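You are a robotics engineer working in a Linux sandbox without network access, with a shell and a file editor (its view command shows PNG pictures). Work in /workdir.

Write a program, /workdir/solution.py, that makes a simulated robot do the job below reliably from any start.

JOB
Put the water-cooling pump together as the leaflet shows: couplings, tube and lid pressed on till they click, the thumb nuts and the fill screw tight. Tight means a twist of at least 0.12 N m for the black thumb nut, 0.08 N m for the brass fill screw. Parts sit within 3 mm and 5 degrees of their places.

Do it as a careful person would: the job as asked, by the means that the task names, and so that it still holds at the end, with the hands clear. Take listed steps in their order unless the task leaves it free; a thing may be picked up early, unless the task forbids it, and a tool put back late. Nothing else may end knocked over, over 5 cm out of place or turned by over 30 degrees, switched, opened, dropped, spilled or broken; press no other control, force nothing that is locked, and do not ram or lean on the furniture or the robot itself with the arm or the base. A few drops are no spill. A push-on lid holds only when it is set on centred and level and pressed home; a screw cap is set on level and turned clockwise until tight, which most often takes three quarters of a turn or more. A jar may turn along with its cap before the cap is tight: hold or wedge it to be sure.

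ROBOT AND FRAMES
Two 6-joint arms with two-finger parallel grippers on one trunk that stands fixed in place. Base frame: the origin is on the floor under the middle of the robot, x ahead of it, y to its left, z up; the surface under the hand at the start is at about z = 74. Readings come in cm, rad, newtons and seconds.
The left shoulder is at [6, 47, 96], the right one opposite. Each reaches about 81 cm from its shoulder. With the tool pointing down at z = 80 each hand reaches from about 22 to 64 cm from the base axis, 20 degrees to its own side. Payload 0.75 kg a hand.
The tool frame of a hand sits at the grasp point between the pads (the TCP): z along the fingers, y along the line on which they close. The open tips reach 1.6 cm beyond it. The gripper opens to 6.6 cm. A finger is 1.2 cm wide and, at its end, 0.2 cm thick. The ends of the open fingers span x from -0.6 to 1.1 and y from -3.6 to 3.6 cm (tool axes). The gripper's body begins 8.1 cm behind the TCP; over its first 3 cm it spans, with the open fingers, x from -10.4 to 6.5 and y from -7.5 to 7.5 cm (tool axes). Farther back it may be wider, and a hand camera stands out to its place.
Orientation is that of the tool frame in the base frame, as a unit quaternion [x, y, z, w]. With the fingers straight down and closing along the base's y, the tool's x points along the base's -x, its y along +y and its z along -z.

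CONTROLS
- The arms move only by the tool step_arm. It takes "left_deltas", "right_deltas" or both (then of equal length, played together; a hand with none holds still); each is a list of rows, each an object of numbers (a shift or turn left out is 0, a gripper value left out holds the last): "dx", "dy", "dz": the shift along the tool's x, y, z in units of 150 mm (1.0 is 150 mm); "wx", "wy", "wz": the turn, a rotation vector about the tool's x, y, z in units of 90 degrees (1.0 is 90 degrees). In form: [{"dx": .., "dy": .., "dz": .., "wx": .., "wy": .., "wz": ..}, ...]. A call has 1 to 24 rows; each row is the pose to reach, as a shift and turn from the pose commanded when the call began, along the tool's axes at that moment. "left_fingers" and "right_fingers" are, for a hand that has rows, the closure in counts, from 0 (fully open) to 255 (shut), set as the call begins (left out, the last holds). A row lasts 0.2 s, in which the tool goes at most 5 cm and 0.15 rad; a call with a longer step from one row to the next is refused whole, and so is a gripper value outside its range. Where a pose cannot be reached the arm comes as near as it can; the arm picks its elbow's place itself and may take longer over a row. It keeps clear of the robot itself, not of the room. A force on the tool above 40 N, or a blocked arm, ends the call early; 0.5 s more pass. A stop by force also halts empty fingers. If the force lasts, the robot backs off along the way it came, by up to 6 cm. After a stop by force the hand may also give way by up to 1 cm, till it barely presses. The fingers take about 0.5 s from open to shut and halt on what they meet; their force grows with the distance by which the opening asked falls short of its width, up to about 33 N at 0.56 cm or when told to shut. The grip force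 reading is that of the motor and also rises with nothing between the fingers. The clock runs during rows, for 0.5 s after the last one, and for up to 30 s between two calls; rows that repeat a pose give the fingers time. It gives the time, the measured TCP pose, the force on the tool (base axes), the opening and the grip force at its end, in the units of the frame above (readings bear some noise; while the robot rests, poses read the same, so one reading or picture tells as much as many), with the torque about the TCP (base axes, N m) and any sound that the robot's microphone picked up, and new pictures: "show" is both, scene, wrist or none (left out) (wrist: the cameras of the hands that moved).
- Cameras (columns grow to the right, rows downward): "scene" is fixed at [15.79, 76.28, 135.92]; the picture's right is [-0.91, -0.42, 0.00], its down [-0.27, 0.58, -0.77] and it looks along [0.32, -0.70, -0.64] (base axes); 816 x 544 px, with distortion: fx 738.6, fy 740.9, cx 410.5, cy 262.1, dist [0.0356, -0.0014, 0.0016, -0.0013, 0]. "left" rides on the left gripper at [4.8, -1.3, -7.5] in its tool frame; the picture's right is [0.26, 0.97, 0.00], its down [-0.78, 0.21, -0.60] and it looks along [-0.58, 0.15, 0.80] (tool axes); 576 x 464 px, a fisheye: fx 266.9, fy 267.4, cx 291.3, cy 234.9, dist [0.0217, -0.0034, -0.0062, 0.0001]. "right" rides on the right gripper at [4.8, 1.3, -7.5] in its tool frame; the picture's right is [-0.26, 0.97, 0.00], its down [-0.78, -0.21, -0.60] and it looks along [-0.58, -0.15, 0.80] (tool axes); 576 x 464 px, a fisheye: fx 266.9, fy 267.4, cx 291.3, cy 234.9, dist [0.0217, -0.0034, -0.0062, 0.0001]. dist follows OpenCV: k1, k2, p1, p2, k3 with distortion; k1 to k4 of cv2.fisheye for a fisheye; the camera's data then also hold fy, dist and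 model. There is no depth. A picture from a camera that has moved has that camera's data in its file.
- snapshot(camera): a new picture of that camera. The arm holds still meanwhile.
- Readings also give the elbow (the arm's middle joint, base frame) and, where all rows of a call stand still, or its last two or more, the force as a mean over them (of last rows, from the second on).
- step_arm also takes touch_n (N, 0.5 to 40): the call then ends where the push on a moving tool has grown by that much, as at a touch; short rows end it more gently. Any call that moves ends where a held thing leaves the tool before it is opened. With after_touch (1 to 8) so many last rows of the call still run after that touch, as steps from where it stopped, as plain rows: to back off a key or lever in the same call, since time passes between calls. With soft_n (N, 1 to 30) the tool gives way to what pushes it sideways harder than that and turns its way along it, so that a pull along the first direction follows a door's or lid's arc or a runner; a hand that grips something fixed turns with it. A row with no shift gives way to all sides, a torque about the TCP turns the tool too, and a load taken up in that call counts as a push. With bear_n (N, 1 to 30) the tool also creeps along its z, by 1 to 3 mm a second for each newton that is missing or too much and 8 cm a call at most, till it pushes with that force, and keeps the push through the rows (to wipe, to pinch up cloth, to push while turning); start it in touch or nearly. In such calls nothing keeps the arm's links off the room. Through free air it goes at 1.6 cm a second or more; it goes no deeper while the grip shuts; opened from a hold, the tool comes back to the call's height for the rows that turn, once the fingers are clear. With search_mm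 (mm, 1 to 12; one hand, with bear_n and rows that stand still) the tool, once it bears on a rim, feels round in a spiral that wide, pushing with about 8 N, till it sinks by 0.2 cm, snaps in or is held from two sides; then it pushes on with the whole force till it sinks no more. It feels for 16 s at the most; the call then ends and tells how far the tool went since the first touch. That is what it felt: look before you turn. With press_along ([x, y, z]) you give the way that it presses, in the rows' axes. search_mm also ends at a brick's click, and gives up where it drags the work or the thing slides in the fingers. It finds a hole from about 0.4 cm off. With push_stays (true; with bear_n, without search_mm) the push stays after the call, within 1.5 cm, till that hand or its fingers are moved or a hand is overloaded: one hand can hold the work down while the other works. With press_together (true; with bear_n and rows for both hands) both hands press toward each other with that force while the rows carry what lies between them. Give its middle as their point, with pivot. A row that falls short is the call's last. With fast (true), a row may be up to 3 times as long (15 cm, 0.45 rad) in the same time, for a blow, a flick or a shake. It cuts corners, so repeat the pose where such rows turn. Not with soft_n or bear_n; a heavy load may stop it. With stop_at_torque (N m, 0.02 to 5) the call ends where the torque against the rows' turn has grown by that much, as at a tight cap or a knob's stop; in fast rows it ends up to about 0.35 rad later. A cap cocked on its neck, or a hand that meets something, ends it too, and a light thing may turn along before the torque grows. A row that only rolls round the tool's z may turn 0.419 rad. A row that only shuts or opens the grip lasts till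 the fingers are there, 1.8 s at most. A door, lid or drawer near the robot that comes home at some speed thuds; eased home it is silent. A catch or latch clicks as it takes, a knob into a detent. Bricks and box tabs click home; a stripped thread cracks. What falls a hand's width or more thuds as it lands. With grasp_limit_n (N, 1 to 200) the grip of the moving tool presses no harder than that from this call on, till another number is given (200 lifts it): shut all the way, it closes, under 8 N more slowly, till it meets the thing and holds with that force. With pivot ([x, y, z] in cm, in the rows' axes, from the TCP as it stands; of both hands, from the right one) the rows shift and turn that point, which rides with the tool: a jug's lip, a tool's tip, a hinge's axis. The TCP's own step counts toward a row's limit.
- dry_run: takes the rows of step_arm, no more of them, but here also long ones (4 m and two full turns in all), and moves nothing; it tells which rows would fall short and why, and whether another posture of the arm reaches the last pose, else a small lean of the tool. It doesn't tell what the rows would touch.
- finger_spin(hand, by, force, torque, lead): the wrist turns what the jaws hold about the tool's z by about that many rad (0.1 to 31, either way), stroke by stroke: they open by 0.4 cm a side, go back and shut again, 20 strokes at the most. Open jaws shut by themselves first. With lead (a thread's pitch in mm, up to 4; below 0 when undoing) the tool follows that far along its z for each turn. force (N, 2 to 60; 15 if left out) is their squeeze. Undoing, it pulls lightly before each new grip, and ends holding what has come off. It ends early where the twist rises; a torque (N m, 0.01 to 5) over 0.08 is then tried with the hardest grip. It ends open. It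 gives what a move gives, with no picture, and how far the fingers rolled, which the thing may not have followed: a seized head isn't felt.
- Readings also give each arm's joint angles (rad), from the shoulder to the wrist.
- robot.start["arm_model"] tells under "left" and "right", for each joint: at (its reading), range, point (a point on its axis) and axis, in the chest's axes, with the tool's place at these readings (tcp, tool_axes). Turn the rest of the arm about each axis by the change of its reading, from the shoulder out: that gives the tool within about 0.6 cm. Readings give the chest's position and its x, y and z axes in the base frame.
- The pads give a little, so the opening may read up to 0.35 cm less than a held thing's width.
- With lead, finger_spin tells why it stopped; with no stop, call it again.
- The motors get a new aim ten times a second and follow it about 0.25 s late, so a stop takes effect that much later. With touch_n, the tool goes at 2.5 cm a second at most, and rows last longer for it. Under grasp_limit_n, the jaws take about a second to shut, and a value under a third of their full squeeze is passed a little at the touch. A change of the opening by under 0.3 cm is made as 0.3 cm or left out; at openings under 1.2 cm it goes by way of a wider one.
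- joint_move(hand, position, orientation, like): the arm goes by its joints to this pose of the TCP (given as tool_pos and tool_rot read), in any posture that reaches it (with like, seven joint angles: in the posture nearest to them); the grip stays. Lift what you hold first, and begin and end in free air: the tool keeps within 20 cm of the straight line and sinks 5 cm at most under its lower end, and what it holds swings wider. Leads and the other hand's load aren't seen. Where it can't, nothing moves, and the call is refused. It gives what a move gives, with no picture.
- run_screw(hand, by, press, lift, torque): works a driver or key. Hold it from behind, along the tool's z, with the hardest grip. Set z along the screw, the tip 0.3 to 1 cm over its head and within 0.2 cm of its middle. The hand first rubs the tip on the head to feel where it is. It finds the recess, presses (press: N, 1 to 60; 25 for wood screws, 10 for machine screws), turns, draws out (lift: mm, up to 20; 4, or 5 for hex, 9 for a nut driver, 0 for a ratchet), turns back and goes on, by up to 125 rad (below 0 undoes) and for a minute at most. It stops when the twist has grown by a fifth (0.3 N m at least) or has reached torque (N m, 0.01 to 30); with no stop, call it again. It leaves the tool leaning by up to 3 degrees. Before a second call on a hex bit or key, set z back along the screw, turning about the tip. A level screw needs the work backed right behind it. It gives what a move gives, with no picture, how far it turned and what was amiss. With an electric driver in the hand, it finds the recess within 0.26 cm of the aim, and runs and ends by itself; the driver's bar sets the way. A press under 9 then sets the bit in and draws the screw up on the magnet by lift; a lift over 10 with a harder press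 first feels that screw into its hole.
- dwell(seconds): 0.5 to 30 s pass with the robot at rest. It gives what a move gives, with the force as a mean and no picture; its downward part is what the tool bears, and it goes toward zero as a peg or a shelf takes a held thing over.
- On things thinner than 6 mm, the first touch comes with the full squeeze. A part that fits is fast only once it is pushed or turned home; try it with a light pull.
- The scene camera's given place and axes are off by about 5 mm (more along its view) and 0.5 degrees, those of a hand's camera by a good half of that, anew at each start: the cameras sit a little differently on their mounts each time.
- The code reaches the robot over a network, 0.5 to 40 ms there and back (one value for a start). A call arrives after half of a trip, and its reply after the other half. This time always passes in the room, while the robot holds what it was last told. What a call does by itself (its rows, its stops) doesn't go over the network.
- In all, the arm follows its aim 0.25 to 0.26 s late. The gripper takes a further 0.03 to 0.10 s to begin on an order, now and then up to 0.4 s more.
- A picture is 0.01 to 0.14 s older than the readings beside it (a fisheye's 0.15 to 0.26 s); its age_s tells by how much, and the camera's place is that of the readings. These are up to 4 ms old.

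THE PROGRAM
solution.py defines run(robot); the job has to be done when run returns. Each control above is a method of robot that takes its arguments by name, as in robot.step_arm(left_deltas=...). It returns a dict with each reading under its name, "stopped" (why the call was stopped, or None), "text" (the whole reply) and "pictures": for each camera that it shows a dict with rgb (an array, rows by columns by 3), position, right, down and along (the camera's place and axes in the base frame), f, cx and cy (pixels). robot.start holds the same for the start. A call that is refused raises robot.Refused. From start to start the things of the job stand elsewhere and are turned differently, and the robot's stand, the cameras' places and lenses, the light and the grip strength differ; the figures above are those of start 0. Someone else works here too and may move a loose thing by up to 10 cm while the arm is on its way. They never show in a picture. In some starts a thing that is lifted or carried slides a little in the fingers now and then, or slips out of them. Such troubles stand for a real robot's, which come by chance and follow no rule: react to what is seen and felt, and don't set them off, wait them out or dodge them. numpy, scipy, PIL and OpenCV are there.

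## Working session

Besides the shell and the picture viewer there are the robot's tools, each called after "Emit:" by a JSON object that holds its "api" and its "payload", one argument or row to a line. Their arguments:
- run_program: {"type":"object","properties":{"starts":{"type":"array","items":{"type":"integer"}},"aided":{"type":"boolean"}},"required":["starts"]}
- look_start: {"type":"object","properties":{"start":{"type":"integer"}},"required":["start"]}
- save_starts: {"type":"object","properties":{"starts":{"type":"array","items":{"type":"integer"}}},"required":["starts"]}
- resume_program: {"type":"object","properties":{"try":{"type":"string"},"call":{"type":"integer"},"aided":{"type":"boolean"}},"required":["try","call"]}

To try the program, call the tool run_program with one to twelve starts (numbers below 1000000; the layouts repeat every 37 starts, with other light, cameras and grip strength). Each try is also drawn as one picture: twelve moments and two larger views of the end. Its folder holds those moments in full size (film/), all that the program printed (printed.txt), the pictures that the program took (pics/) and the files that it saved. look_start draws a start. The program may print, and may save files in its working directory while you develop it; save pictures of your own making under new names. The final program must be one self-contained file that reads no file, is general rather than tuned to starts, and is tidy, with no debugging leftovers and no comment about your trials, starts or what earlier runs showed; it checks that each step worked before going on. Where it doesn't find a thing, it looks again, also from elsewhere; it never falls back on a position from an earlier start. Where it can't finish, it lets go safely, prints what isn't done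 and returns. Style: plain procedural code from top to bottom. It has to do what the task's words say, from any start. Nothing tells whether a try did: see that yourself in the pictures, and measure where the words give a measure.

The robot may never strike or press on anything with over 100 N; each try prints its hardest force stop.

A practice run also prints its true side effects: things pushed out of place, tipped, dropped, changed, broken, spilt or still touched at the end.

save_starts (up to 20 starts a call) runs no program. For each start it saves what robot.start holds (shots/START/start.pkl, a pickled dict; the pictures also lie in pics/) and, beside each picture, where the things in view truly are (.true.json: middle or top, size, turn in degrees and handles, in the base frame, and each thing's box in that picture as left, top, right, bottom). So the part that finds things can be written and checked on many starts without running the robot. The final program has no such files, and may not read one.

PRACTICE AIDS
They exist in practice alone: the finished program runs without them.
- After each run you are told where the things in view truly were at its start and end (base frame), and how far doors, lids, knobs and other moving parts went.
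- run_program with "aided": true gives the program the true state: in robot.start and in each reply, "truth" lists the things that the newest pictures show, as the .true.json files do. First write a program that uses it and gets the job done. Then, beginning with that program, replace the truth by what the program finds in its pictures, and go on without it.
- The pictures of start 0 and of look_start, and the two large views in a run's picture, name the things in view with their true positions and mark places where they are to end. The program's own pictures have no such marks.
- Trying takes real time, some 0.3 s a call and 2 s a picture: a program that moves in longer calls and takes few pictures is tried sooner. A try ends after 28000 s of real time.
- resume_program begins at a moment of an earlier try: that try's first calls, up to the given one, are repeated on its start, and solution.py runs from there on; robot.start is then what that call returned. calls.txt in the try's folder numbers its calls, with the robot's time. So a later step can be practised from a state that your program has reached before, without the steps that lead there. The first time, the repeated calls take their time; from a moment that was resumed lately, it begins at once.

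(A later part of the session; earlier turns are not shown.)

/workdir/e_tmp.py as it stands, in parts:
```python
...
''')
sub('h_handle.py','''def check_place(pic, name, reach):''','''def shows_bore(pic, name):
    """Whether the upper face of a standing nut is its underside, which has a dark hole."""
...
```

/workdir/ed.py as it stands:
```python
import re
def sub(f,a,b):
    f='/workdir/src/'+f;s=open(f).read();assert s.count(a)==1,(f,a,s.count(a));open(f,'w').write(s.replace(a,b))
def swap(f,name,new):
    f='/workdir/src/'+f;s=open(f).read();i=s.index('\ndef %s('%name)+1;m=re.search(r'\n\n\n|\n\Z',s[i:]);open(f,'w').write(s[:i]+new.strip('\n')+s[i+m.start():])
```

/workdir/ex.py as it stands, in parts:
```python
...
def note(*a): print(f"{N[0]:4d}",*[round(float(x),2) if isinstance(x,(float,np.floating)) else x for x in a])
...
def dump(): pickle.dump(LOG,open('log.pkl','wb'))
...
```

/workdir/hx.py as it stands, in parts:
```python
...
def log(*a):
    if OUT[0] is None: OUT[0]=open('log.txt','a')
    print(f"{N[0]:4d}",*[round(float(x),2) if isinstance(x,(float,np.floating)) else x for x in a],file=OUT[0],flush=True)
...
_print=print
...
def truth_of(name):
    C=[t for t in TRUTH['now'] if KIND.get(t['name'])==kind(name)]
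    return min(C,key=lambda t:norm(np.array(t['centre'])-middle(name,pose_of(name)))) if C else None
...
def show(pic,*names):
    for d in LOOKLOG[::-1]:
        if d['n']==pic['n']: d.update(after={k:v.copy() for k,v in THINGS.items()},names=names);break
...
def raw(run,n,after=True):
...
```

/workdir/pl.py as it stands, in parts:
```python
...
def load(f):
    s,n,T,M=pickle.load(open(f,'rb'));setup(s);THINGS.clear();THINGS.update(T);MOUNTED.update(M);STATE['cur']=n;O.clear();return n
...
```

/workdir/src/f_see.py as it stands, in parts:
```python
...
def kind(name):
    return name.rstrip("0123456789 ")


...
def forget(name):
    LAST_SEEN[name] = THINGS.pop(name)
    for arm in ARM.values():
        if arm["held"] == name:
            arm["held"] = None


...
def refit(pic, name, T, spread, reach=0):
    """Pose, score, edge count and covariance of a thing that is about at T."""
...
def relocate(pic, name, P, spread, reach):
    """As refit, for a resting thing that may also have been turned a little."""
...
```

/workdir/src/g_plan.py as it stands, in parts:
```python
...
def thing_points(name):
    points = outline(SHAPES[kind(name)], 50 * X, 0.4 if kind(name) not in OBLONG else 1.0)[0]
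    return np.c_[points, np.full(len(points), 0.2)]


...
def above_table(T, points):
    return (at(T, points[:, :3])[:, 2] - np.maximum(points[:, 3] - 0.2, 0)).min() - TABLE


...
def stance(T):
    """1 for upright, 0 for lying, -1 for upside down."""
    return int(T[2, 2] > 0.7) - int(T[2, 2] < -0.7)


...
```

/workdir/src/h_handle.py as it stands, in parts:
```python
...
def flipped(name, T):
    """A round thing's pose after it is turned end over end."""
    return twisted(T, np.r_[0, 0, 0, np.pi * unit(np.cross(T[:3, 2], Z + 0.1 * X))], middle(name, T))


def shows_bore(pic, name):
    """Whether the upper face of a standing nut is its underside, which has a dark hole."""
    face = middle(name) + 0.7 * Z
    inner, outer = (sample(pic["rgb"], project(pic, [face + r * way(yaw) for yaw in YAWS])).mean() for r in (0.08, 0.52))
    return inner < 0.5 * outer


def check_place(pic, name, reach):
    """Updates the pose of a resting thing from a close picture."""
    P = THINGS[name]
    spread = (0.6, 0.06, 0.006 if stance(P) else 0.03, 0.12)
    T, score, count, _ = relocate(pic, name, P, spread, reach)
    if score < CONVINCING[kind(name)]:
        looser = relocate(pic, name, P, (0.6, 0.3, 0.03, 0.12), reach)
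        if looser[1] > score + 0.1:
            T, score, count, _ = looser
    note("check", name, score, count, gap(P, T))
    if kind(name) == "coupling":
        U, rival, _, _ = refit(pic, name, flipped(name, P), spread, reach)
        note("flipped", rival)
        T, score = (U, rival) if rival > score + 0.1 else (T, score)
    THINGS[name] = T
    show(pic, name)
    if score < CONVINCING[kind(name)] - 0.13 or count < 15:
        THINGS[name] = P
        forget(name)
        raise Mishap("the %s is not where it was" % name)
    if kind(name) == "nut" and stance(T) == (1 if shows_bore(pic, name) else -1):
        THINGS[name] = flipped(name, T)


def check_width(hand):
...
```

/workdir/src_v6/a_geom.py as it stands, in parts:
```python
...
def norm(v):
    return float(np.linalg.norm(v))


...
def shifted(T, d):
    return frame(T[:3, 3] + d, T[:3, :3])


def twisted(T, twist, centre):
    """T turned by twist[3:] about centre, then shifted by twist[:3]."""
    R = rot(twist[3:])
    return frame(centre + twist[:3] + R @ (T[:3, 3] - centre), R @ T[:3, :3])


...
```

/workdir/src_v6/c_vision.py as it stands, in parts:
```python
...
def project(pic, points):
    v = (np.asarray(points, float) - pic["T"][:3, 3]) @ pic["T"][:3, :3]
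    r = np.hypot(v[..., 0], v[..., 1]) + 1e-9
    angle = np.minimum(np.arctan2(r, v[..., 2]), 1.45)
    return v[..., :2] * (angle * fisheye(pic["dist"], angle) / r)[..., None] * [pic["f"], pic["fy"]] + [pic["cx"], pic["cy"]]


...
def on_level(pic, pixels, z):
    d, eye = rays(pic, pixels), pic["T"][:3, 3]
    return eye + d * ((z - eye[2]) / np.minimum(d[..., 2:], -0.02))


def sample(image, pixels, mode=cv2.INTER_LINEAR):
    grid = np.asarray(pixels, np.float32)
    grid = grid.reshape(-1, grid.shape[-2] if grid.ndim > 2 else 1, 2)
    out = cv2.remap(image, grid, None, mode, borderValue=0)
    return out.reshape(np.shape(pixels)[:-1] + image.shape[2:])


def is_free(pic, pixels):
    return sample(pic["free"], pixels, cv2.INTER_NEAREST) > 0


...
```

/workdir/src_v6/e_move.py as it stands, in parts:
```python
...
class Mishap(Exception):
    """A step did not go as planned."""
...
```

View /workdir/v/a.png

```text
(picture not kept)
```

```bash
cd /workdir && cat src/c_vision.py
```

```text
# ---------------------------------------------------------------- pictures

OPPONENT = np.array([[0.33, 0.34, 0.33], [1.2, -1.2, 0.0], [-0.6, -0.6, 1.2]], np.float32)


def hues(rgb):
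    """Brightness, and the logarithms of red and of blue against green."""
    level = np.log(rgb.astype(np.float32) + 8)
    return rgb[..., 1], level[..., 0] - level[..., 1], level[..., 2] - level[..., 1]


def balance(rgb):
    """The gains that give the green mat its usual colour, or None where too little of it shows."""
    coarse = rgb[:385:3, ::3]
    light, red, blue = hues(coarse)
    green = (red + blue < -0.33) & (np.abs(red - blue + 0.15) < 0.4) & (light > 70)
    return MAT / np.median(coarse[green], 0) if green.sum() > 600 else None


def prepare(shot, gain):
    """A camera's reply with its pose, its balanced colours and their gradients."""
    pic = {key: shot[key] for key in ("f", "fy", "cx", "cy", "dist")}
    axes = np.array([shot["right"], shot["down"], shot["along"]]).T
    pic["T"] = frame(shot["position"], Rotation.from_matrix(axes).as_matrix())
    raw = cv2.GaussianBlur(shot["rgb"][:390].astype(np.float32), (0, 0), 0.8)
    smooth = raw * gain.astype(np.float32)
    glare = np.clip((raw.min(2, keepdims=True) - 200) / 30, 0, 1) * (raw.max(2, keepdims=True) > 248)
    smooth += glare * (smooth.max(2, keepdims=True) - smooth)
    pic["rgb"] = np.clip(smooth, 0, 255).astype(np.uint8)
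    colour = smooth @ OPPONENT.T
    colour[..., 1:] = cv2.GaussianBlur(colour[..., 1:], (0, 0), 0.7)
    pic["dx"] = cv2.Sobel(colour, cv2.CV_32F, 1, 0, scale=8).astype(np.int16)
    pic["dy"] = cv2.Sobel(colour, cv2.CV_32F, 0, 1, scale=8).astype(np.int16)
    rows, cols = np.indices(raw.shape[:2])
    radius = np.hypot(cols - pic["cx"], rows - pic["cy"])
    lit = radius < np.percentile(radius[cv2.GaussianBlur(raw.max(2), (0, 0), 2) > 9], 99.5) - 6
    lit[:3] = lit[385:] = lit[:, :3] = lit[:, -3:] = False
    pic["free"] = lit.astype(np.uint8)
    return pic


def fisheye(k, angle):
    """How much the lens stretches an angle from its axis."""
    t = angle * angle
    return 1 + t * (k[0] + t * (k[1] + t * (k[2] + t * k[3])))


def project(pic, points):
    v = (np.asarray(points, float) - pic["T"][:3, 3]) @ pic["T"][:3, :3]
    r = np.hypot(v[..., 0], v[..., 1]) + 1e-9
    angle = np.minimum(np.arctan2(r, v[..., 2]), 1.45)
    return v[..., :2] * (angle * fisheye(pic["dist"], angle) / r)[..., None] * [pic["f"], pic["fy"]] + [pic["cx"], pic["cy"]]


def rays(pic, pixels):
    """Unit directions, in the base frame, of these pixels."""
    xy = (np.asarray(pixels, float) - [pic["cx"], pic["cy"]]) / [pic["f"], pic["fy"]]
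    angle = r = np.linalg.norm(xy, axis=-1, keepdims=True) + 1e-9
    for _ in range(5):
        angle = r / fisheye(pic["dist"], angle)
    return np.concatenate([xy / r * np.sin(angle), np.cos(angle)], -1) @ pic["T"][:3, :3].T


def on_level(pic, pixels, z):
    d, eye = rays(pic, pixels), pic["T"][:3, 3]
    return eye + d * ((z - eye[2]) / np.minimum(d[..., 2:], -0.02))


def sample(image, pixels, mode=cv2.INTER_LINEAR):
    grid = np.asarray(pixels, np.float32)
    grid = grid.reshape(-1, grid.shape[-2] if grid.ndim > 2 else 1, 2)
    out = cv2.remap(image, grid, None, mode, borderValue=0)
    return out.reshape(np.shape(pixels)[:-1] + image.shape[2:])


def is_free(pic, pixels):
    return sample(pic["free"], pixels, cv2.INTER_NEAREST) > 0


# ---------------------------------------------------------------- models against pictures

def cast(shape, eye, d):
    """Distance, solid and outward normal where rays from eye first meet a shape (own axes)."""
    depth, which, normal = np.full(len(d), np.inf), np.full(len(d), -1), np.zeros((len(d), 3))
    d = np.where(np.abs(d) < 1e-9, 1e-9, d)
    flat = d[:, 0] ** 2 + d[:, 1] ** 2

    def keep(t, ok, index, normal_of):
        hit = np.flatnonzero(ok & (t < depth) & (t > 0))
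        if len(hit):
            depth[hit], which[hit], normal[hit] = t[hit], index, normal_of(hit)

    for i, s in enumerate(shape):
        if "low" in s:
            a, b = (s["low"] - eye) / d, (s["high"] - eye) / d
            near = np.minimum(a, b)
            t, side = near.max(1), near.argmax(1)
            keep(t, t < np.maximum(a, b).min(1), i, lambda h: -np.eye(3)[side[h]] * np.sign(d[h]))
            continue
        o = eye[:2] - s["xy"]
        z0, z1 = s["z"]
        along = d[:, :2] @ o
        for radius, sign in ((s["r"], -1), (s["bore"], 1)):
            if radius and z1 > z0:
                disc = along ** 2 - flat * (o @ o - radius ** 2)
                t = (-along + sign * np.sqrt(np.maximum(disc, 0))) / flat
                z = eye[2] + t * d[:, 2]
                keep(t, (disc > 0) & (z >= z0) & (z <= z1), i,
                     lambda h: np.c_[-sign * (o + t[h, None] * d[h, :2]) / radius, np.zeros(len(h))])
        if eye[2] > z1 or eye[2] < z0:
            up = eye[2] > z1
            t = ((z1 if up else z0) - eye[2]) / d[:, 2]
            r2 = o @ o + 2 * t * along + t * t * flat
            keep(t, (r2 <= s["r"] ** 2) & (r2 >= s["bore"] ** 2), i, lambda h: Z if up else -Z)
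    return depth, which, normal


def outline(shape, eye, step):
    """Points and tangents along every rim, corner and silhouette line of a shape."""
    points, tangents = [], []

    def line(a, b):
        n = int(np.clip(norm(b - a) / step, 2, 40))
        points.append(a + np.outer((np.arange(n) + 0.5) / n, b - a))
        tangents.append(np.tile(unit(b - a), (n, 1)))

    for s in shape:
        if "low" in s:
            ends = np.array([s["low"], s["high"]])
            for axis in range(3):
                for i, j in ((0, 0), (0, 1), (1, 0), (1, 1)):
                    a = ends[0].copy()
                    a[(axis + 1) % 3], a[(axis + 2) % 3] = ends[i, (axis + 1) % 3], ends[j, (axis + 2) % 3]
                    b = a.copy()
                    b[axis] = ends[1, axis]
                    line(a, b)
            continue
        z0, z1 = s["z"]
        for radius in (s["r"], s["bore"]):
            for z in {z0, z1} if radius else ():
                n = int(np.clip(2 * np.pi * radius / step, 10, 90))
                t = np.arange(n) * 2 * np.pi / n
                c, n_sin = np.cos(t), np.sin(t)
                points.append(np.c_[s["xy"][0] + radius * c, s["xy"][1] + radius * n_sin, np.full(n, z)])
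                tangents.append(np.c_[-n_sin, c, np.zeros(n)])
        o = eye[:2] - s["xy"]
        if norm(o) > s["r"] and z1 - z0 > 0.25:
            for sign in (-1, 1):
                xy = s["xy"] + s["r"] * way(heading(o) + sign * np.arccos(s["r"] / norm(o)))[:2]
                line(np.r_[xy, z0], np.r_[xy, z1])
    return np.vstack(points), np.vstack(tangents)


def paint(eye, d, things):
    """Distance, thing, expected colour and glossiness along rays through (shape, pose) things."""
    depth, owner = np.full(len(d), np.inf), np.full(len(d), -1)
    colour, gloss = np.tile(MAT, (len(d), 1)), np.zeros(len(d))
    if "mat" in STATE and len(d):
        colour[on_mat(eye + d * ((TABLE - eye[2]) / np.minimum(d[:, 2:], -0.02))) <= 0] = BESIDE_MAT
    for k, (shape, T) in enumerate(things):
        t, which, normal = cast(shape, at(inv(T), eye), d @ T[:3, :3])
        hit = np.flatnonzero(t < depth)
        looks = np.array([LOOKS[s["look"]] for s in shape])[which[hit]]
        up = np.clip(normal[hit] @ T[2, :3], 0, 1)[:, None]
        colour[hit] = looks[:, :3] * up + looks[:, 3:6] * (1 - up)
        depth[hit], owner[hit], gloss[hit] = t[hit], k, looks[:, 6]
    return depth, owner, colour, gloss


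def edges(pic, shape, T, others=(), spacing=3.0):
    """The model's edge points that this picture should show, with the colour step across each."""
    if callable(shape):
        return shape(pic, T)
    eye = pic["T"][:3, 3]
    local, tangent = outline(shape, at(inv(T), eye), spacing * norm(T[:3, 3] - eye) / pic["f"])
    points = at(T, local)
    pixels = project(pic, points)
    inside = is_free(pic, pixels)
    total = len(points)
    local, points, pixels, tangent = local[inside], points[inside], pixels[inside], tangent[inside]
    distance = np.linalg.norm(points - eye, axis=1)
    d = unit(points - eye)
    across = unit(np.cross(d, tangent @ T[:3, :3].T)) / pic["f"]
    probes = np.vstack([unit(d + k * across) for k in (0.05, -0.05, 1.2, -1.2)])
    depth, owner, colour, gloss = (v.reshape((4, len(d)) + v.shape[1:])
                                   for v in paint(eye, probes, [(shape, T), *others]))
    seen = ((owner[:2] == 0) & (np.abs(depth[:2] - distance) < 0.03 + 0.012 * distance)).any(0)
    seen &= depth[:2].min(0) > distance - 0.03 - 0.012 * distance
    step = (colour[2] - colour[3]) @ OPPONENT.T
    contrast = np.linalg.norm(step, axis=1)
    seen &= (contrast > 9) & (np.abs(colour[0] - colour[1]).sum(1) > 8)
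    normal = project(pic, eye + d + across) - pixels
    along = project(pic, points + 0.01 * tangent @ T[:3, :3].T) - pixels
    perp = unit(along[:, ::-1] * [1, -1])
    normal = perp * np.sign((perp * normal).sum(1, keepdims=True))
    found = {"local": local, "pixels": pixels, "normal": normal, "step": unit(step),
             "contrast": contrast, "gloss": np.maximum(gloss[2:].max(0), colour[2:].max((0, 2)) < 60)}
    found = {key: v[seen] for key, v in found.items()}
    found["inside"] = inside.sum() / total
    return found


def response(pic, e, pixels):
    """How well the gradient at pixels (edge point by candidate) agrees with each expected step."""
    dx, dy = sample(pic["dx"], pixels) / np.float32(64), sample(pic["dy"], pixels) / np.float32(64)
    nx, ny = e["normal"][:, 0, None, None], e["normal"][:, 1, None, None]
    g, sideways = dx * nx + dy * ny, dx * ny - dy * nx
    step, gloss = e["step"][:, None, :], e["gloss"][:, None]
    match = (g * step).sum(2)
    match += gloss * (np.abs(g[..., 0]) * np.maximum(np.abs(step[..., 0]), 0.5) - g[..., 0] * step[..., 0])
    return match - 0.5 * np.linalg.norm(sideways, axis=2)


def agreement(e, match):
    return np.clip(match / (1.0 + 0.035 * e["contrast"][:, None]), 0, 1)


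def slide(pic, shape, T, reach, others=()):
    """The best score of the model within reach pixels of T, and T swung about the camera to it."""
    e = edges(pic, shape, T, others, spacing=4.0)
    if len(e["local"]) < 10:
        return 0.0, T
    e = {key: v[::1 + len(e["local"]) // 160] for key, v in e.items() if key != "inside"}
    ticks = np.arange(-reach, reach + 0.1, 1.5)
    shifts = np.stack(np.meshgrid(ticks, ticks), -1).reshape(-1, 2)
    score = agreement(e, response(pic, e, e["pixels"][:, None] + shifts)).mean(0)
    best = np.argmax(score - 0.03 * (shifts ** 2).sum(1) / reach ** 2)
    middle = e["pixels"].mean(0)
    swing = align(rays(pic, middle), rays(pic, middle + shifts[best]))
    eye, centre = pic["T"][:3, 3], at(T, e["local"].mean(0))
    return float(score[best]), shifted(T, eye + swing @ (centre - eye) - centre)


def measure(pic, e, T, reach):
    """Offsets along each edge point's normal to the edge that the picture shows, with weights."""
    pixels = project(pic, at(T, e["local"]))
    ticks = np.arange(-reach - 0.5, reach + 0.51, 0.5)
    match = response(pic, e, pixels[:, None] + ticks[:, None] * e["normal"][:, None])
    peak = (match[:, 1:-1] >= match[:, :-2]) & (match[:, 1:-1] > match[:, 2:])
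    enough = 2.0 + 0.08 * e["contrast"][:, None]
    rank = np.where(peak, np.tanh(match[:, 1:-1] / enough), -1) * (1 - 0.35 * (ticks[1:-1] / reach) ** 2)
    k, i = np.arange(len(pixels)), rank.argmax(1) + 1
    a, b, c = match[k, i - 1], match[k, i], match[k, i + 1]
    offset = ticks[i] + 0.25 * np.clip((a - c) / np.minimum(a - 2 * b + c, -1e-6), -1, 1)
    weight = agreement(e, b[:, None])[:, 0] ** 2 * peak[k, i - 1]
    return pixels, offset, weight


def fit(pic, shape, T, prior, others=(), reaches=(6, 3, 2)):
    """Pose of a shape from its edges. prior: pose, centre and covariance of shift and turn.

    Returns the pose, a score from 0 to 1, the number of edge points and the pose's covariance.
    """
    T0, centre0, cov = prior
    middle = at(inv(T0), centre0)
    stiffness = np.linalg.inv(cov)
    H = stiffness
    for reach in reaches:
        e = edges(pic, shape, T, others)
        if len(e["local"]) < 10:
            return T, 0.0, 0, cov
        for _ in range(3):
            pixels, offset, weight = measure(pic, e, T, reach)
            points, centre = at(T, e["local"]), at(T, middle)
            slope = np.stack([((project(pic, points + 0.01 * a) - pixels) * e["normal"]).sum(1) / 0.01
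                              for a in (X, Y, Z)], 1)
            J = np.c_[slope, np.cross(points - centre, slope)]
            back = np.r_[centre0 - centre, rotvec(T0[:3, :3] @ T[:3, :3].T)]
            weight *= min(1.0, 60 / (weight.sum() + 1e-6)) / 0.6 ** 2
            twist = np.zeros(6)
            for scale in (0.7 * reach, 0.4 * reach, 0.3 * reach):
                w = weight / (1 + ((offset - J @ twist) / scale) ** 2) ** 2
                H = (J.T * w) @ J + stiffness
                twist = np.linalg.solve(H, (J.T * w) @ offset + stiffness @ back)
            T = twisted(T, twist, centre)
    _, offset, weight = measure(pic, e, T, 2)
    score = float(np.mean(np.sqrt(weight) * np.clip(1.75 - np.abs(offset), 0, 1)))
    return T, score, len(offset), np.linalg.inv(H)


def finger_edges(width):
    """The outline of both finger tips at this opening, as a model in the tool frame."""
    def model(pic, T):
        local, tangent, inner = [], [], []
        for side in (1, -1):
            mirror, out = np.array([1, side, 1]), np.array([0, width / 2, 0])
            for a, b, count, start, end in FINGER_LINES:
                a, b = (np.array(a) + out) * mirror, (np.array(b) + out) * mirror
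                local += list(a + np.outer(np.linspace(start, end, count), b - a))
                tangent += [unit(b - a)] * count
                inner += [(np.array([0, 0.5, -1]) + out) * mirror] * count
        local, n = np.array(local), len(local)
        pixels = project(pic, at(T, local))
        normal = unit((project(pic, at(T, local + 0.01 * np.array(tangent))) - pixels)[:, ::-1] * [1, -1])
        normal *= np.sign(((pixels - project(pic, at(T, inner))) * normal).sum(1, keepdims=True))
        return {"local": local, "pixels": pixels, "normal": normal, "step": np.tile(X, (n, 1)),
                "contrast": np.full(n, 80.0), "gloss": np.zeros(n), "inside": 1.0}
    return model


def hull_mask(pic, points, grow):
    """The pixels covered by the convex body with these corners."""
    points = np.asarray(points, float)
    k = np.linspace(0, 1, 6)[:, None, None, None]
    dense = (points[:, None] * k + points[None] * (1 - k)).reshape(-1, 3)
    mask = np.zeros(pic["free"].shape, np.uint8)
    hull = cv2.convexHull(np.round(project(pic, dense)).astype(np.int32))
    cv2.fillConvexPoly(mask, hull, 1)
    if grow:
        cv2.polylines(mask, [hull], True, 1, 2 * grow)
    return mask > 0


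def hide_fingers(pic, tool, width):
    for side in (1, -1):
        for piece, grow in zip(FINGER_BODIES, (3, 6, 6)):
            corners = (np.array(piece) + [0, width / 2, 0]) * [1, side, 1]
            pic["free"][hull_mask(pic, at(tool, corners), grow)] = 0
```

```bash
cd /workdir && cat > t21.py <<'E'
from hx import *
import hx,glob,re
hx.note=lambda *a:None
P=lambda *a:hx._print(*a,flush=True)
def rough(pic,name):
    head=SHAPES[kind(name)][-1];T=THINGS[name]
    face=max(at(T,np.outer(head['z'],Z)),key=lambda p:p[2])
    disc=np.array([r*way(yaw) for r in np.linspace(.05,.72,9)*head['r'] for yaw in YAWS])
    light=np.log(sample(pic['rgb'],project(pic,face+disc)).mean(1)+8.0)
    x,y=disc[:,:2].T;A=np.c_[x*0+1,x,y,x*x,x*y,y*y]
    return np.std(light-A@np.linalg.lstsq(A,light,rcond=None)[0])
out=[]
for d in sorted(glob.glob('runs/04[89]_start*')+glob.glob('runs/050_start*')):
    run=d[5:];seen_={}
    for l in open(d+'/log.txt'):
        m=re.match(r'\s*(\d+) check (nut \d|screw|lid|strainer|impeller|tube) (\S+) (\d+)',l)
        if not m or float(m[3])<.55: continue
        seen_[kind(m[2])]=seen_.get(kind(m[2]),0)+1
        if seen_[kind(m[2])]>8: continue
        pic,dd=raw(run,int(m[1]));name=m[2]
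        if name not in THINGS or not dd['truth']: continue
        TRUTH['now']=dd['truth'];t=truth_of(name)
        if not t: continue
        T=THINGS[name]
        if kind(name) in THREADED:
            if stance(T): out.append((kind(name),run,int(m[1]),stance(T),t['tilt'],round(rough(pic,name),4)))
        else:
            spread=(0.6,0.06,0.006 if stance(T) else 0.03,0.12)
            r=refit(pic,name,flipped(name,T),spread,25)[1]
            out.append((name,run,int(m[1]),stance(T),t['tilt'],round(r-float(m[3]),2),float(m[3])))
pickle.dump(out,open('t21.pkl','wb'))
for k in ('nut','screw','lid','strainer','impeller','tube'):
    o=sorted([x for x in out if x[0]==k],key=lambda x:-x[5]);P(k,len(o),np.percentile([x[5] for x in o],[10,50,90]).round(3).tolist())
    for x in o[:12]: P('   ',x[1:])
    P('  upside down:',[x[1:] for x in o[12:] if x[4]>150][:12])
E
timeout 550 python t21.py
```

```text
nut 91 [0.042, 0.051, 0.068]
    ('049_start8', 647, 1, 180, np.float64(0.3994))
    ('049_start8', 654, 1, 180, np.float64(0.2763))
    ('049_start25', 378, 1, 0, np.float64(0.0894))
    ('048_start18', 228, 1, 0, np.float64(0.0871))
    ('049_start25', 533, 1, 0, np.float64(0.0793))
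    ('049_start25', 404, 1, 0, np.float64(0.0786))
    ('050_start24', 453, 1, 0, np.float64(0.0758))
    ('048_start18', 642, 1, 0, np.float64(0.0751))
    ('048_start18', 488, 1, 0, np.float64(0.0687))
    ('050_start23', 52, 1, 0, np.float64(0.0683))
    ('049_start25', 236, 1, 0, np.float64(0.0682))
    ('048_start18', 509, 1, 0, np.float64(0.0676))
  upside down: []
screw 37 [0.006, 0.013, 0.071]
    ('050_start28', 849, 1, 180, np.float64(0.1614))
    ('050_start28', 1016, 1, 180, np.float64(0.1585))
    ('050_start28', 824, 1, 180, np.float64(0.1374))
    ('050_start28', 845, 1, 180, np.float64(0.0883))
    ('050_start26', 833, 1, 0, np.float64(0.0595))
    ('050_start26', 859, 1, 0, np.float64(0.0453))
    ('049_start25', 1281, 1, 0, np.float64(0.028))
    ('050_start21', 692, 1, 0, np.float64(0.0265))
    ('049_start27', 1078, 1, 0, np.float64(0.0262))
    ('050_start22', 702, 1, 0, np.float64(0.0253))
    ('049_start12', 1126, 1, 0, np.float64(0.0209))
    ('049_start8', 1703, 1, 0, np.float64(0.018))
  upside down: []
lid 45 [-0.71, -0.59, -0.52]
    ('050_start26', 788, 1, 0, -0.49, 0.72)
    ('048_start13', 1203, 1, 0, -0.5, 0.8)
    ('049_start16', 1118, 1, 0, -0.5, 0.85)
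    ('050_start28', 627, 1, 0, -0.51, 0.82)
    ('049_start12', 1094, 1, 0, -0.52, 0.81)
    ('049_start8', 1662, 1, 0, -0.52, 0.84)
    ('050_start21', 650, 1, 0, -0.52, 0.83)
    ('048_start18', 70, 1, 0, -0.53, 0.85)
    ('050_start29', 702, 1, 0, -0.53, 0.83)
    ('048_start18', 1155, 1, 0, -0.54, 0.87)
    ('049_start25', 1191, 1, 0, -0.54, 0.89)
    ('049_start25', 1209, 1, 0, -0.55, 0.89)
  upside down: []
strainer 39 [-0.21, -0.18, -0.12]
    ('048_start15', 1183, 0, 90, -0.06, 0.64)
    ('049_start27', 867, 1, 0, -0.09, 0.77)
    ('048_start15', 1203, 1, 0, -0.11, 0.7)
    ('049_start10', 977, 1, 0, -0.12, 0.83)
    ('049_start12', 964, 1, 0, -0.12, 0.85)
    ('049_start8', 1567, 1, 0, -0.13, 0.79)
    ('049_start16', 1011, 1, 0, -0.14, 0.86)
    ('048_start13', 1099, 1, 0, -0.15, 0.88)
    ('048_start18', 97, 1, 0, -0.15, 0.78)
    ('050_start29', 530, 1, 0, -0.15, 0.91)
    ('050_start29', 559, 1, 0, -0.15, 0.77)
    ('050_start28', 490, 1, 0, -0.16, 0.87)
  upside down: []
impeller 52 [-0.759, -0.64, -0.506]
    ('050_start26', 223, 0, 77, -0.25, 0.71)
    ('050_start22', 189, 0, 77, -0.39, 0.85)
    ('050_start22', 164, 0, 77, -0.41, 0.77)
    ('050_start24', 148, 0, 77, -0.43, 0.87)
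    ('050_start24', 126, 0, 77, -0.45, 0.81)
    ('050_start24', 144, 0, 77, -0.5, 0.84)
    ('050_start29', 200, 1, 0, -0.56, 0.97)
    ('049_start27', 122, 1, 0, -0.58, 0.99)
    ('050_start26', 245, 1, 0, -0.58, 0.99)
    ('050_start29', 197, 1, 0, -0.58, 0.89)
    ('049_start16', 141, 1, 0, -0.59, 0.98)
    ('049_start25', 116, 1, 0, -0.59, 1.0)
  upside down: [('050_start24', 78, -1, 180, -0.63, 0.95)]
tube 53 [-0.45, -0.27, -0.122]
    ('049_start12', 1021, 1, 0, -0.06, 0.58)
    ('050_start29', 627, 1, 0, -0.06, 0.61)
    ('048_start18', 1083, 1, 0, -0.07, 0.56)
    ('049_start25', 1138, 1, 0, -0.1, 0.57)
    ('050_start23', 288, 0, 91, -0.11, 0.76)
    ('050_start23', 360, 1, 0, -0.12, 0.55)
    ('049_start16', 1069, 1, 0, -0.13, 0.59)
    ('050_start24', 664, 1, 0, -0.15, 0.65)
    ('049_start10', 1041, 1, 0, -0.2, 0.55)
    ('050_start23', 319, 1, 0, -0.21, 0.55)
    ('048_start15', 1272, 0, 91, -0.22, 0.63)
    ('049_start10', 1011, 0, 91, -0.22, 0.81)
  upside down: []
```

```bash
cd /workdir && cat > t22.py <<'E'
from hx import *
import hx,glob,re
hx.note=lambda *a:None
P=lambda *a:hx._print(*a,flush=True)
def rough(pic,name):
    head=SHAPES[kind(name)][-1];T=THINGS[name]
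    face=max(at(T,np.outer(head['z'],Z)),key=lambda p:p[2])
    disc=np.array([[r*way(yaw) for r in np.linspace(-.8,.8,17)*head['r']] for yaw in YAWS[:12]])
    light=np.log(sample(pic['rgb'],project(pic,face+disc)).mean(2)+8.0)
    dip=(np.minimum(light[:,:-4],light[:,4:])-light[:,2:-2]).max(1)
    dip3=(np.minimum(light[:,:-6],light[:,6:])-light[:,3:-3]).max(1)
    return np.median(dip),np.median(dip3),dip3.mean()
o=pickle.load(open('t21.pkl','rb'));res=[]
for k,run,n,s,tilt,r in [x for x in o if x[0] in THREADED]:
    pic,dd=raw(run,n);name=dd['names'][0]
    res.append((k,run,n,tilt,*[round(float(v),3) for v in rough(pic,name)]))
for k in THREADED:
    for x in sorted([x for x in res if x[0]==k],key=lambda x:-x[5])[:9]: P(x)
E
timeout 550 python t22.py
```

```text
('nut', '049_start8', 647, 180, 0.542, 0.967, 0.929)
('nut', '049_start8', 654, 180, 0.267, 0.441, 0.436)
('nut', '048_start18', 228, 0, 0.228, 0.217, 0.212)
('nut', '050_start24', 453, 0, 0.192, 0.188, 0.174)
('nut', '048_start18', 661, 0, 0.181, 0.17, 0.165)
('nut', '050_start23', 181, 0, 0.149, 0.168, 0.163)
('nut', '049_start10', 527, 0, 0.178, 0.161, 0.155)
('nut', '049_start25', 533, 0, 0.179, 0.16, 0.163)
('nut', '050_start23', 52, 0, 0.205, 0.156, 0.161)
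('screw', '050_start28', 824, 180, 0.553, 0.541, 0.534)
('screw', '050_start28', 1016, 180, 0.372, 0.395, 0.397)
('screw', '050_start28', 849, 180, 0.333, 0.346, 0.369)
('screw', '050_start28', 845, 180, 0.203, 0.159, 0.203)
('screw', '050_start21', 692, 0, 0.018, 0.042, 0.04)
('screw', '049_start16', 1149, 0, 0.025, 0.027, 0.023)
('screw', '048_start18', 1189, 0, 0.02, 0.026, 0.024)
('screw', '048_start19', 1085, 0, 0.012, 0.021, 0.019)
('screw', '049_start12', 71, 0, 0.021, 0.021, 0.023)
```

```bash
cd /workdir && python - <<'E'
from ed import *
swap('h_handle.py','shows_bore','''
def shows_underside(pic, name):
    """Whether the upper face of a standing nut or screw has the dark bore, or the shank, of its underside."""
    head = SHAPES[kind(name)][-1]
    face = max(at(THINGS[name], np.outer(head["z"], Z)), key=lambda p: p[2])
    lines = np.array([np.outer(np.linspace(-0.8, 0.8, 17), head["r"] * way(yaw)) for yaw in YAWS[:12]])
    light = np.log(sample(pic["rgb"], project(pic, face + lines)).mean(2) + 8)
    dips = np.minimum(light[:, :-6], light[:, 6:]) - light[:, 3:-3]
    return dips.max(1).mean() > (0.32 if kind(name) == "nut" else 0.1)


def turned_over(pic, name):
    """The other way up for a standing nut or screw, with its head where the picture shows it."""
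    head = at(THINGS[name], np.mean(SHAPES[kind(name)][-1]["z"]) * Z)
    T = twisted(THINGS[name], np.r_[0, 0, 0, np.pi * THINGS[name][:3, 0]], head)
    drop = above_table(T, thing_points(name))
    return shifted(T, on_level(pic, project(pic, head), head[2] - drop) - head) if drop < 1.2 else T
''')
swap('h_handle.py','check_place','''
def check_place(pic, name, reach):
    """Updates the pose of a resting thing from a close picture."""
    P, part = THINGS[name], kind(name)
    spread = (0.6, 0.06, 0.006 if stance(P) else 0.03, 0.12)
    found = relocate(pic, name, P, spread, reach)
    if part == "coupling" or name in LAST_SEEN and part in ("impeller", "strainer", "tube", "lid"):
        rival = refit(pic, name, flipped(name, P), spread, reach)
        note("flipped", rival[1])
        found = rival if rival[1] > found[1] + (0.1 if part == "coupling" else 0.04) else found
    if found[1] < CONVINCING[part]:
        rival = relocate(pic, name, P, (0.6, 0.3, 0.03, 0.12), reach)
        found = rival if rival[1] > found[1] + 0.1 else found
    T, score, count, _ = found
    note("check", name, score, count, gap(P, T))
    THINGS[name] = T
    show(pic, name)
    if score < CONVINCING[part] - 0.13 or count < 15:
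        THINGS[name] = P
        forget(name)
        raise Mishap("the %s is not where it was" % name)
    if part in THREADED and stance(T) and shows_underside(pic, name) == (stance(T) == 1):
        THINGS[name] = turned_over(pic, name)
''')
E
grep -n "coupling" runs/050_start29/log.txt | head -60 | cut -c1-150; python - <<'E'
import st
E
```

```text
44:  44 seen coupling 1 0.64 [ 25.41 -13.62  74.85] [-0.93 -0.37  0.  ]
45:  44 seen coupling 1 0.63 [ 25.46 -13.54  74.85] [-0.98 -0.19  0.  ]
46:  44 seen coupling 1 0.62 [ 25.47 -13.74  74.85] [-0.91 -0.41 -0.  ]
47:  44 seen coupling 1 0.27 [ 19.32 -21.49  74.85] [ 0.63  0.78 -0.  ]
48:  44 seen coupling 2 0.27 [ 19.32 -21.49  74.85] [ 0.63  0.78 -0.  ]
49:  44 seen coupling 2 0.41 [19.5  45.08 74.75] [ 0.09 -0.81 -0.57]
50:  44 seen coupling 2 0.21 [ 21.16 -23.59  76.57] [-0.59  0.04 -0.81]
52:  53 seen coupling 2 0.61 [ 34.62 -32.8   74.85] [ 0.48 -0.88  0.  ]
53:  53 seen coupling 2 0.5 [ 34.51 -32.52  74.85] [ 0.39 -0.92  0.  ]
54:  73 seen coupling 2 0.46 [ 34.38 -32.89  74.85] [ 0.24 -0.97  0.  ]
55:  73 seen coupling 2 0.45 [ 34.74 -32.96  74.85] [ 0.46 -0.89  0.  ]
56:  73 seen coupling 2 0.46 [ 34.38 -32.89  74.85] [ 0.24 -0.97  0.  ]
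57:  73 seen coupling 2 0.45 [ 34.74 -32.96  74.85] [ 0.46 -0.89  0.  ]
58:  98 seen coupling 2 0.43 [ 34.49 -32.88  74.85] [ 0.28 -0.96  0.  ]
59:  98 seen coupling 2 0.41 [ 34.67 -33.    74.85] [ 0.44 -0.9   0.  ]
60:  98 seen coupling 2 0.43 [ 34.49 -32.88  74.85] [ 0.28 -0.96  0.  ]
61:  98 seen coupling 2 0.41 [ 34.67 -33.    74.85] [ 0.44 -0.9   0.  ]
62: 140 seen coupling 2 0.35 [ 34.47 -32.81  74.85] [ 0.29 -0.96  0.  ]
63: 140 seen coupling 2 0.31 [ 34.72 -33.    74.85] [ 0.46 -0.89  0.  ]
64: 140 seen coupling 2 0.35 [ 34.47 -32.81  74.85] [ 0.29 -0.96  0.  ]
65: 140 seen coupling 2 0.31 [ 34.72 -33.    74.85] [ 0.46 -0.89  0.  ]
66: 140 PRINT impeller: the coupling 2 is nowhere to be seen
128: 276 seen coupling 2 0.49 [42.32 11.86 74.85] [ 0.82  0.58 -0.  ]
129: 276 seen coupling 2 0.46 [42.77 11.06 74.85] [-0.82 -0.58  0.  ]
130: 276 seen coupling 2 0.42 [42.91 11.5  74.85] [ 0.91  0.42 -0.  ]
205: 399 ===== coupling 1 t 819.1 cpu 98.36
206: 400 relay coupling 1 right [ 25.92 -13.41  76.  ] 0 0 [ 23.57 -18.99  74.85]
207: 406 check coupling 1 0.74 126 [-0.21  0.42 -0.01 -0.    0.01  0.07]
209: 412 took coupling 1 1.67 1.65
210: 414 grip coupling 1 0.76 [-0.   -0.03 -0.05 -0.   -0.01  0.  ] 1.67
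211: 415 DROP coupling 1 [ 25.34 -13.36  80.02]
212: 417 PRINT coupling 1: let fall for practice
213: 419 ===== coupling 1 t 859.1 cpu 98.86
214: 428 seen coupling 1 0.66 [ 25.35 -13.34  74.86] [-0.9  -0.43  0.  ]
215: 428 seen coupling 1 0.52 [36.41 -5.51 74.85] [ 0.97  0.23 -0.  ]
216: 428 seen coupling 1 0.49 [57.53 -3.09 74.85] [-0.59  0.81  0.  ]
217: 428 seen coupling 1 0.43 [58.07 -1.77 74.85] [ 0.85  0.52 -0.  ]
218: 428 seen coupling 1 0.4 [57.43 -2.   74.85] [1.   0.07 0.  ]
219: 429 relay coupling 1 right [ 25.85 -13.1   76.01] 0 0 [ 23.57 -18.99  74.85]
220: 432 check coupling 1 0.75 126 [-0.03  0.04  0.    0.   -0.01  0.01]
222: 436 took coupling 1 1.67 1.65
223: 438 grip coupling 1 0.79 [-0.02 -0.02 -0.03 -0.   -0.02 -0.  ] 1.67
224: 442 grip coupling 1 0.81 [-0.03 -0.01 -0.03 -0.   -0.02 -0.01] 1.67
225: 444 down coupling 1 [ 0.11  0.02 -0.02 -0.    0.    0.  ]
226: 451 check coupling 1 0.8 125 [ 0.33  0.33 -0.    0.01  0.01  0.01]
228: 452 relay coupling 1 right [ 26.1  -20.09  75.58] -34 0 [25. 20. 74.]
229: 456 check coupling 1 0.85 96 [-0.03 -0.09 -0.01  0.    0.   -0.01]
231: 460 took coupling 1 1.63 1.7
232: 462 grip coupling 1 0.85 [ 0.08 -0.05 -0.03  0.    0.01 -0.01] 1.63
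233: 467 grip coupling 1 0.85 [ 0.12 -0.01 -0.06 -0.    0.01  0.  ] 1.63
234: 469 down coupling 1 [-0.06 -0.07  0.04 -0.01  0.    0.  ]
235: 477 check coupling 1 0.66 147 [-0.01 -0.29  0.12 -0.    0.   -0.  ]
237: 478 bring coupling 1 left [25.18 19.4  78.12]
238: 486 check coupling 1 0.83 79 [-0.01  0.44  0.02 -0.   -0.    0.  ]
241: 493 took coupling 1 0.95 1.0
242: 495 grip coupling 1 0.74 [ 0.06 -0.01 -0.28  0.01  0.   -0.  ] 0.95
243: 499 grip coupling 1 0.79 [ 0.06  0.   -0.3   0.    0.01 -0.  ] 0.95
245: 503 grip coupling 1 0.79 [ 0.06  0.01 -0.3   0.    0.   -0.  ] 0.95
247: 503 lined coupling 1 [0.07 0.28 1.11] TRUE [0.03 0.32 1.08] tilt 0 yaw -217 ERR [ 0.02  0.06 -0.03] left
248: 506 grip coupling 1 0.83 [ 0.03  0.02 -0.29  0.   -0.   -0.  ] 0.95
```

```bash
cd /workdir && sed -n 1,70p runs/050_start29/log.txt | cut -c1-150 | grep -v "seen \(nut\|lid\|screw\|strainer\|imp\)"; python - <<'E'
from hx import *
import hx
pic,d=raw('050_start29',10)
L=hx.LAST['looks']
for d in L:
    if d['n']<145:
        c=[(t['centre'],t['tilt']) for t in d['truth'] or [] if 'coupling' in t['name']]
        hx._print(d['n'],d['hand'],c)
E
```

```text
  44 mount left 1.0 [ 0.14  0.03 -0.31 -0.1   0.1  -0.02]
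  44 mount right 1.0 [ 0.43  0.24 -0.19 -0.15 -0.08  0.02]
  44 landmark body 3 3 [0.85, 0.9, 0.87]
  44 landmark top 7 7 [0.92, 0.92, 0.81, 0.88, 0.89, 0.84, 0.9]
  44 landmark fitting holder 6 6 [0.94, 0.95, 0.97, 0.96, 0.96, 0.95]
  44 landmark seal holder 10 6 [0.87, 0.83, 0.9, 0.75, 0.85, 0.84]
  44 landmark lid 10 9 [0.77, 0.86, 0.9, 0.93, 0.93, 0.74, 0.9, 0.93, 0.92]
  44 landmark impeller 8 6 [0.93, 0.9, 0.93, 0.93, 0.92, 0.93]
  44 leaflet 0.92 [61.5 19.  74. ]
  44 seen tube 0.73 [34.74 -1.22 76.42] [ 0.35 -0.94 -0.  ]
  44 seen tube 0.52 [31.98  6.14 76.43] [-0.34  0.94  0.  ]
  44 seen tube 0.19 [30.   48.32 76.43] [-0.05  1.    0.  ]
  44 seen tube 0.19 [28.93 48.4  76.43] [0.07 1.   0.  ]
  44 seen tube 0.1 [ 21.4  -19.03  76.42] [ 0.64  0.77 -0.  ]
  44 seen coupling 1 0.64 [ 25.41 -13.62  74.85] [-0.93 -0.37  0.  ]
  44 seen coupling 1 0.63 [ 25.46 -13.54  74.85] [-0.98 -0.19  0.  ]
  44 seen coupling 1 0.62 [ 25.47 -13.74  74.85] [-0.91 -0.41 -0.  ]
  44 seen coupling 1 0.27 [ 19.32 -21.49  74.85] [ 0.63  0.78 -0.  ]
  44 seen coupling 2 0.27 [ 19.32 -21.49  74.85] [ 0.63  0.78 -0.  ]
  44 seen coupling 2 0.41 [19.5  45.08 74.75] [ 0.09 -0.81 -0.57]
  44 seen coupling 2 0.21 [ 21.16 -23.59  76.57] [-0.59  0.04 -0.81]
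  44 ===== impeller t 96.6 cpu 45.77
  53 seen coupling 2 0.61 [ 34.62 -32.8   74.85] [ 0.48 -0.88  0.  ]
  53 seen coupling 2 0.5 [ 34.51 -32.52  74.85] [ 0.39 -0.92  0.  ]
  73 seen coupling 2 0.46 [ 34.38 -32.89  74.85] [ 0.24 -0.97  0.  ]
  73 seen coupling 2 0.45 [ 34.74 -32.96  74.85] [ 0.46 -0.89  0.  ]
  73 seen coupling 2 0.46 [ 34.38 -32.89  74.85] [ 0.24 -0.97  0.  ]
  73 seen coupling 2 0.45 [ 34.74 -32.96  74.85] [ 0.46 -0.89  0.  ]
  98 seen coupling 2 0.43 [ 34.49 -32.88  74.85] [ 0.28 -0.96  0.  ]
  98 seen coupling 2 0.41 [ 34.67 -33.    74.85] [ 0.44 -0.9   0.  ]
  98 seen coupling 2 0.43 [ 34.49 -32.88  74.85] [ 0.28 -0.96  0.  ]
  98 seen coupling 2 0.41 [ 34.67 -33.    74.85] [ 0.44 -0.9   0.  ]
 140 seen coupling 2 0.35 [ 34.47 -32.81  74.85] [ 0.29 -0.96  0.  ]
 140 seen coupling 2 0.31 [ 34.72 -33.    74.85] [ 0.46 -0.89  0.  ]
 140 seen coupling 2 0.35 [ 34.47 -32.81  74.85] [ 0.29 -0.96  0.  ]
 140 seen coupling 2 0.31 [ 34.72 -33.    74.85] [ 0.46 -0.89  0.  ]
 140 PRINT impeller: the coupling 2 is nowhere to be seen
 142 ===== impeller t 393.6 cpu 77.18
 143 relay impeller left [50.81  3.95 76.76] 20 0 [49. 38. 74.]
 148 check impeller 0.99 153 [-0.06 -0.01  0.03 -0.   -0.   -0.  ]
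 153 took impeller 3.31 3.4
3 left [([51.0, -34.6, 74.9], 90), ([25.3, -13.1, 74.9], 90)]
5 left [([51.0, -34.6, 74.9], 90), ([25.3, -13.1, 74.9], 90)]
7 left [([51.0, -34.6, 74.9], 90), ([25.3, -13.1, 74.9], 90)]
9 left [([51.0, -34.6, 74.9], 90), ([25.3, -13.1, 74.9], 90)]
11 left [([51.0, -34.6, 74.9], 90), ([25.3, -13.1, 74.9], 90)]
13 left [([51.0, -34.6, 74.9], 90), ([25.3, -13.1, 74.9], 90)]
15 left [([51.0, -34.6, 74.9], 90), ([25.3, -13.1, 74.9], 90)]
17 left [([51.0, -34.6, 74.9], 90), ([25.3, -13.1, 74.9], 90)]
20 left [([51.0, -34.6, 74.9], 90), ([25.3, -13.1, 74.9], 90)]
22 left [([51.0, -34.6, 74.9], 90), ([25.3, -13.1, 74.9], 90)]
25 right [([51.0, -34.6, 74.9], 90), ([25.3, -13.1, 74.9], 90)]
27 right [([51.0, -34.6, 74.9], 90), ([25.3, -13.1, 74.9], 90)]
29 right [([51.0, -34.6, 74.9], 90), ([25.3, -13.1, 74.9], 90)]
31 right [([51.0, -34.6, 74.9], 90), ([25.3, -13.1, 74.9], 90)]
33 right [([51.0, -34.6, 74.9], 90), ([25.3, -13.1, 74.9], 90)]
35 right [([51.0, -34.6, 74.9], 90), ([25.3, -13.1, 74.9], 90)]
37 right [([51.0, -34.6, 74.9], 90), ([25.3, -13.1, 74.9], 90)]
39 right [([51.0, -34.6, 74.9], 90), ([25.3, -13.1, 74.9], 90)]
42 right [([51.0, -34.6, 74.9], 90), ([25.3, -13.1, 74.9], 90)]
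44 right [([51.0, -34.6, 74.9], 90), ([25.3, -13.1, 74.9], 90)]
47 right [([51.0, -34.6, 74.9], 90), ([25.3, -13.1, 74.9], 90)]
50 right [([51.0, -34.6, 74.9], 90), ([25.3, -13.1, 74.9], 90)]
53 right [([51.0, -34.6, 74.9], 90), ([25.3, -13.1, 74.9], 90)]
60 left [([51.0, -34.6, 74.9], 90), ([25.3, -13.1, 74.9], 90)]
67 right [([51.0, -34.6, 74.9], 90), ([25.3, -13.1, 74.9], 90)]
70 right [([51.0, -34.6, 74.9], 90), ([25.3, -13.1, 74.9], 90)]
73 right [([51.0, -34.6, 74.9], 90), ([25.3, -13.1, 74.9], 90)]
79 left [([51.0, -34.6, 74.9], 90), ([25.3, -13.1, 74.9], 90)]
82 left [([51.0, -34.6, 74.9], 90), ([25.3, -13.1, 74.9], 90)]
87 right [([51.0, -34.6, 74.9], 90), ([25.3, -13.1, 74.9], 90)]
92 left [([51.0, -34.6, 74.9], 90), ([25.3, -13.1, 74.9], 90)]
95 left [([51.0, -34.6, 74.9], 90), ([25.3, -13.1, 74.9], 90)]
98 left [([51.0, -34.6, 74.9], 90), ([25.3, -13.1, 74.9], 90)]
103 right [([51.0, -34.6, 74.9], 90), ([25.3, -13.1, 74.9], 90)]
106 right [([51.0, -34.6, 74.9], 90), ([25.3, -13.1, 74.9], 90)]
109 right [([51.0, -34.6, 74.9], 90), ([25.3, -13.1, 74.9], 90)]
115 left [([51.0, -34.6, 74.9], 90), ([25.3, -13.1, 74.9], 90)]
122 right [([51.0, -34.6, 74.9], 90), ([25.3, -13.1, 74.9], 90)]
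124 right [([51.0, -34.6, 74.9], 90), ([25.3, -13.1, 74.9], 90)]
129 left [([51.0, -34.6, 74.9], 90), ([25.3, -13.1, 74.9], 90)]
132 left [([51.0, -34.6, 74.9], 90), ([25.3, -13.1, 74.9], 90)]
135 left [([51.0, -34.6, 74.9], 90), ([25.3, -13.1, 74.9], 90)]
140 right [([51.0, -34.6, 74.9], 90), ([25.3, -13.1, 74.9], 90)]
```

```bash
cd /workdir && cat > t23.py <<'E'
from hx import *
import hx
hx.note=lambda *a:None
run='050_start29';ims=[]
p=np.array([51.0,-34.6,74.9])
for n in (25,27,29,31,33,35,37,39,53,67,70,73,87,103,106,109):
    pic,d=raw(run,n)
    u=project(pic,p)
    if not (0<u[0]<576 and 0<u[1]<385): continue
    im=cv2.resize(cv2.getRectSubPix(pic['rgb'][...,::-1].copy(),(110,110),tuple(map(float,u))),(330,330),interpolation=cv2.INTER_CUBIC)
    cv2.putText(im,f"{n} d={norm(p-pic['T'][:3,3]):.0f} free={is_free(pic,u[None])[0]}",(5,15),0,.5,(0,255,255),1);ims.append(im)
while len(ims)%4: ims.append(ims[0]*0)
cv2.imwrite('v/a.png',np.vstack([np.hstack(ims[i:i+4]) for i in range(0,len(ims),4)]))
E
python t23.py
```

```text
(no output)
```

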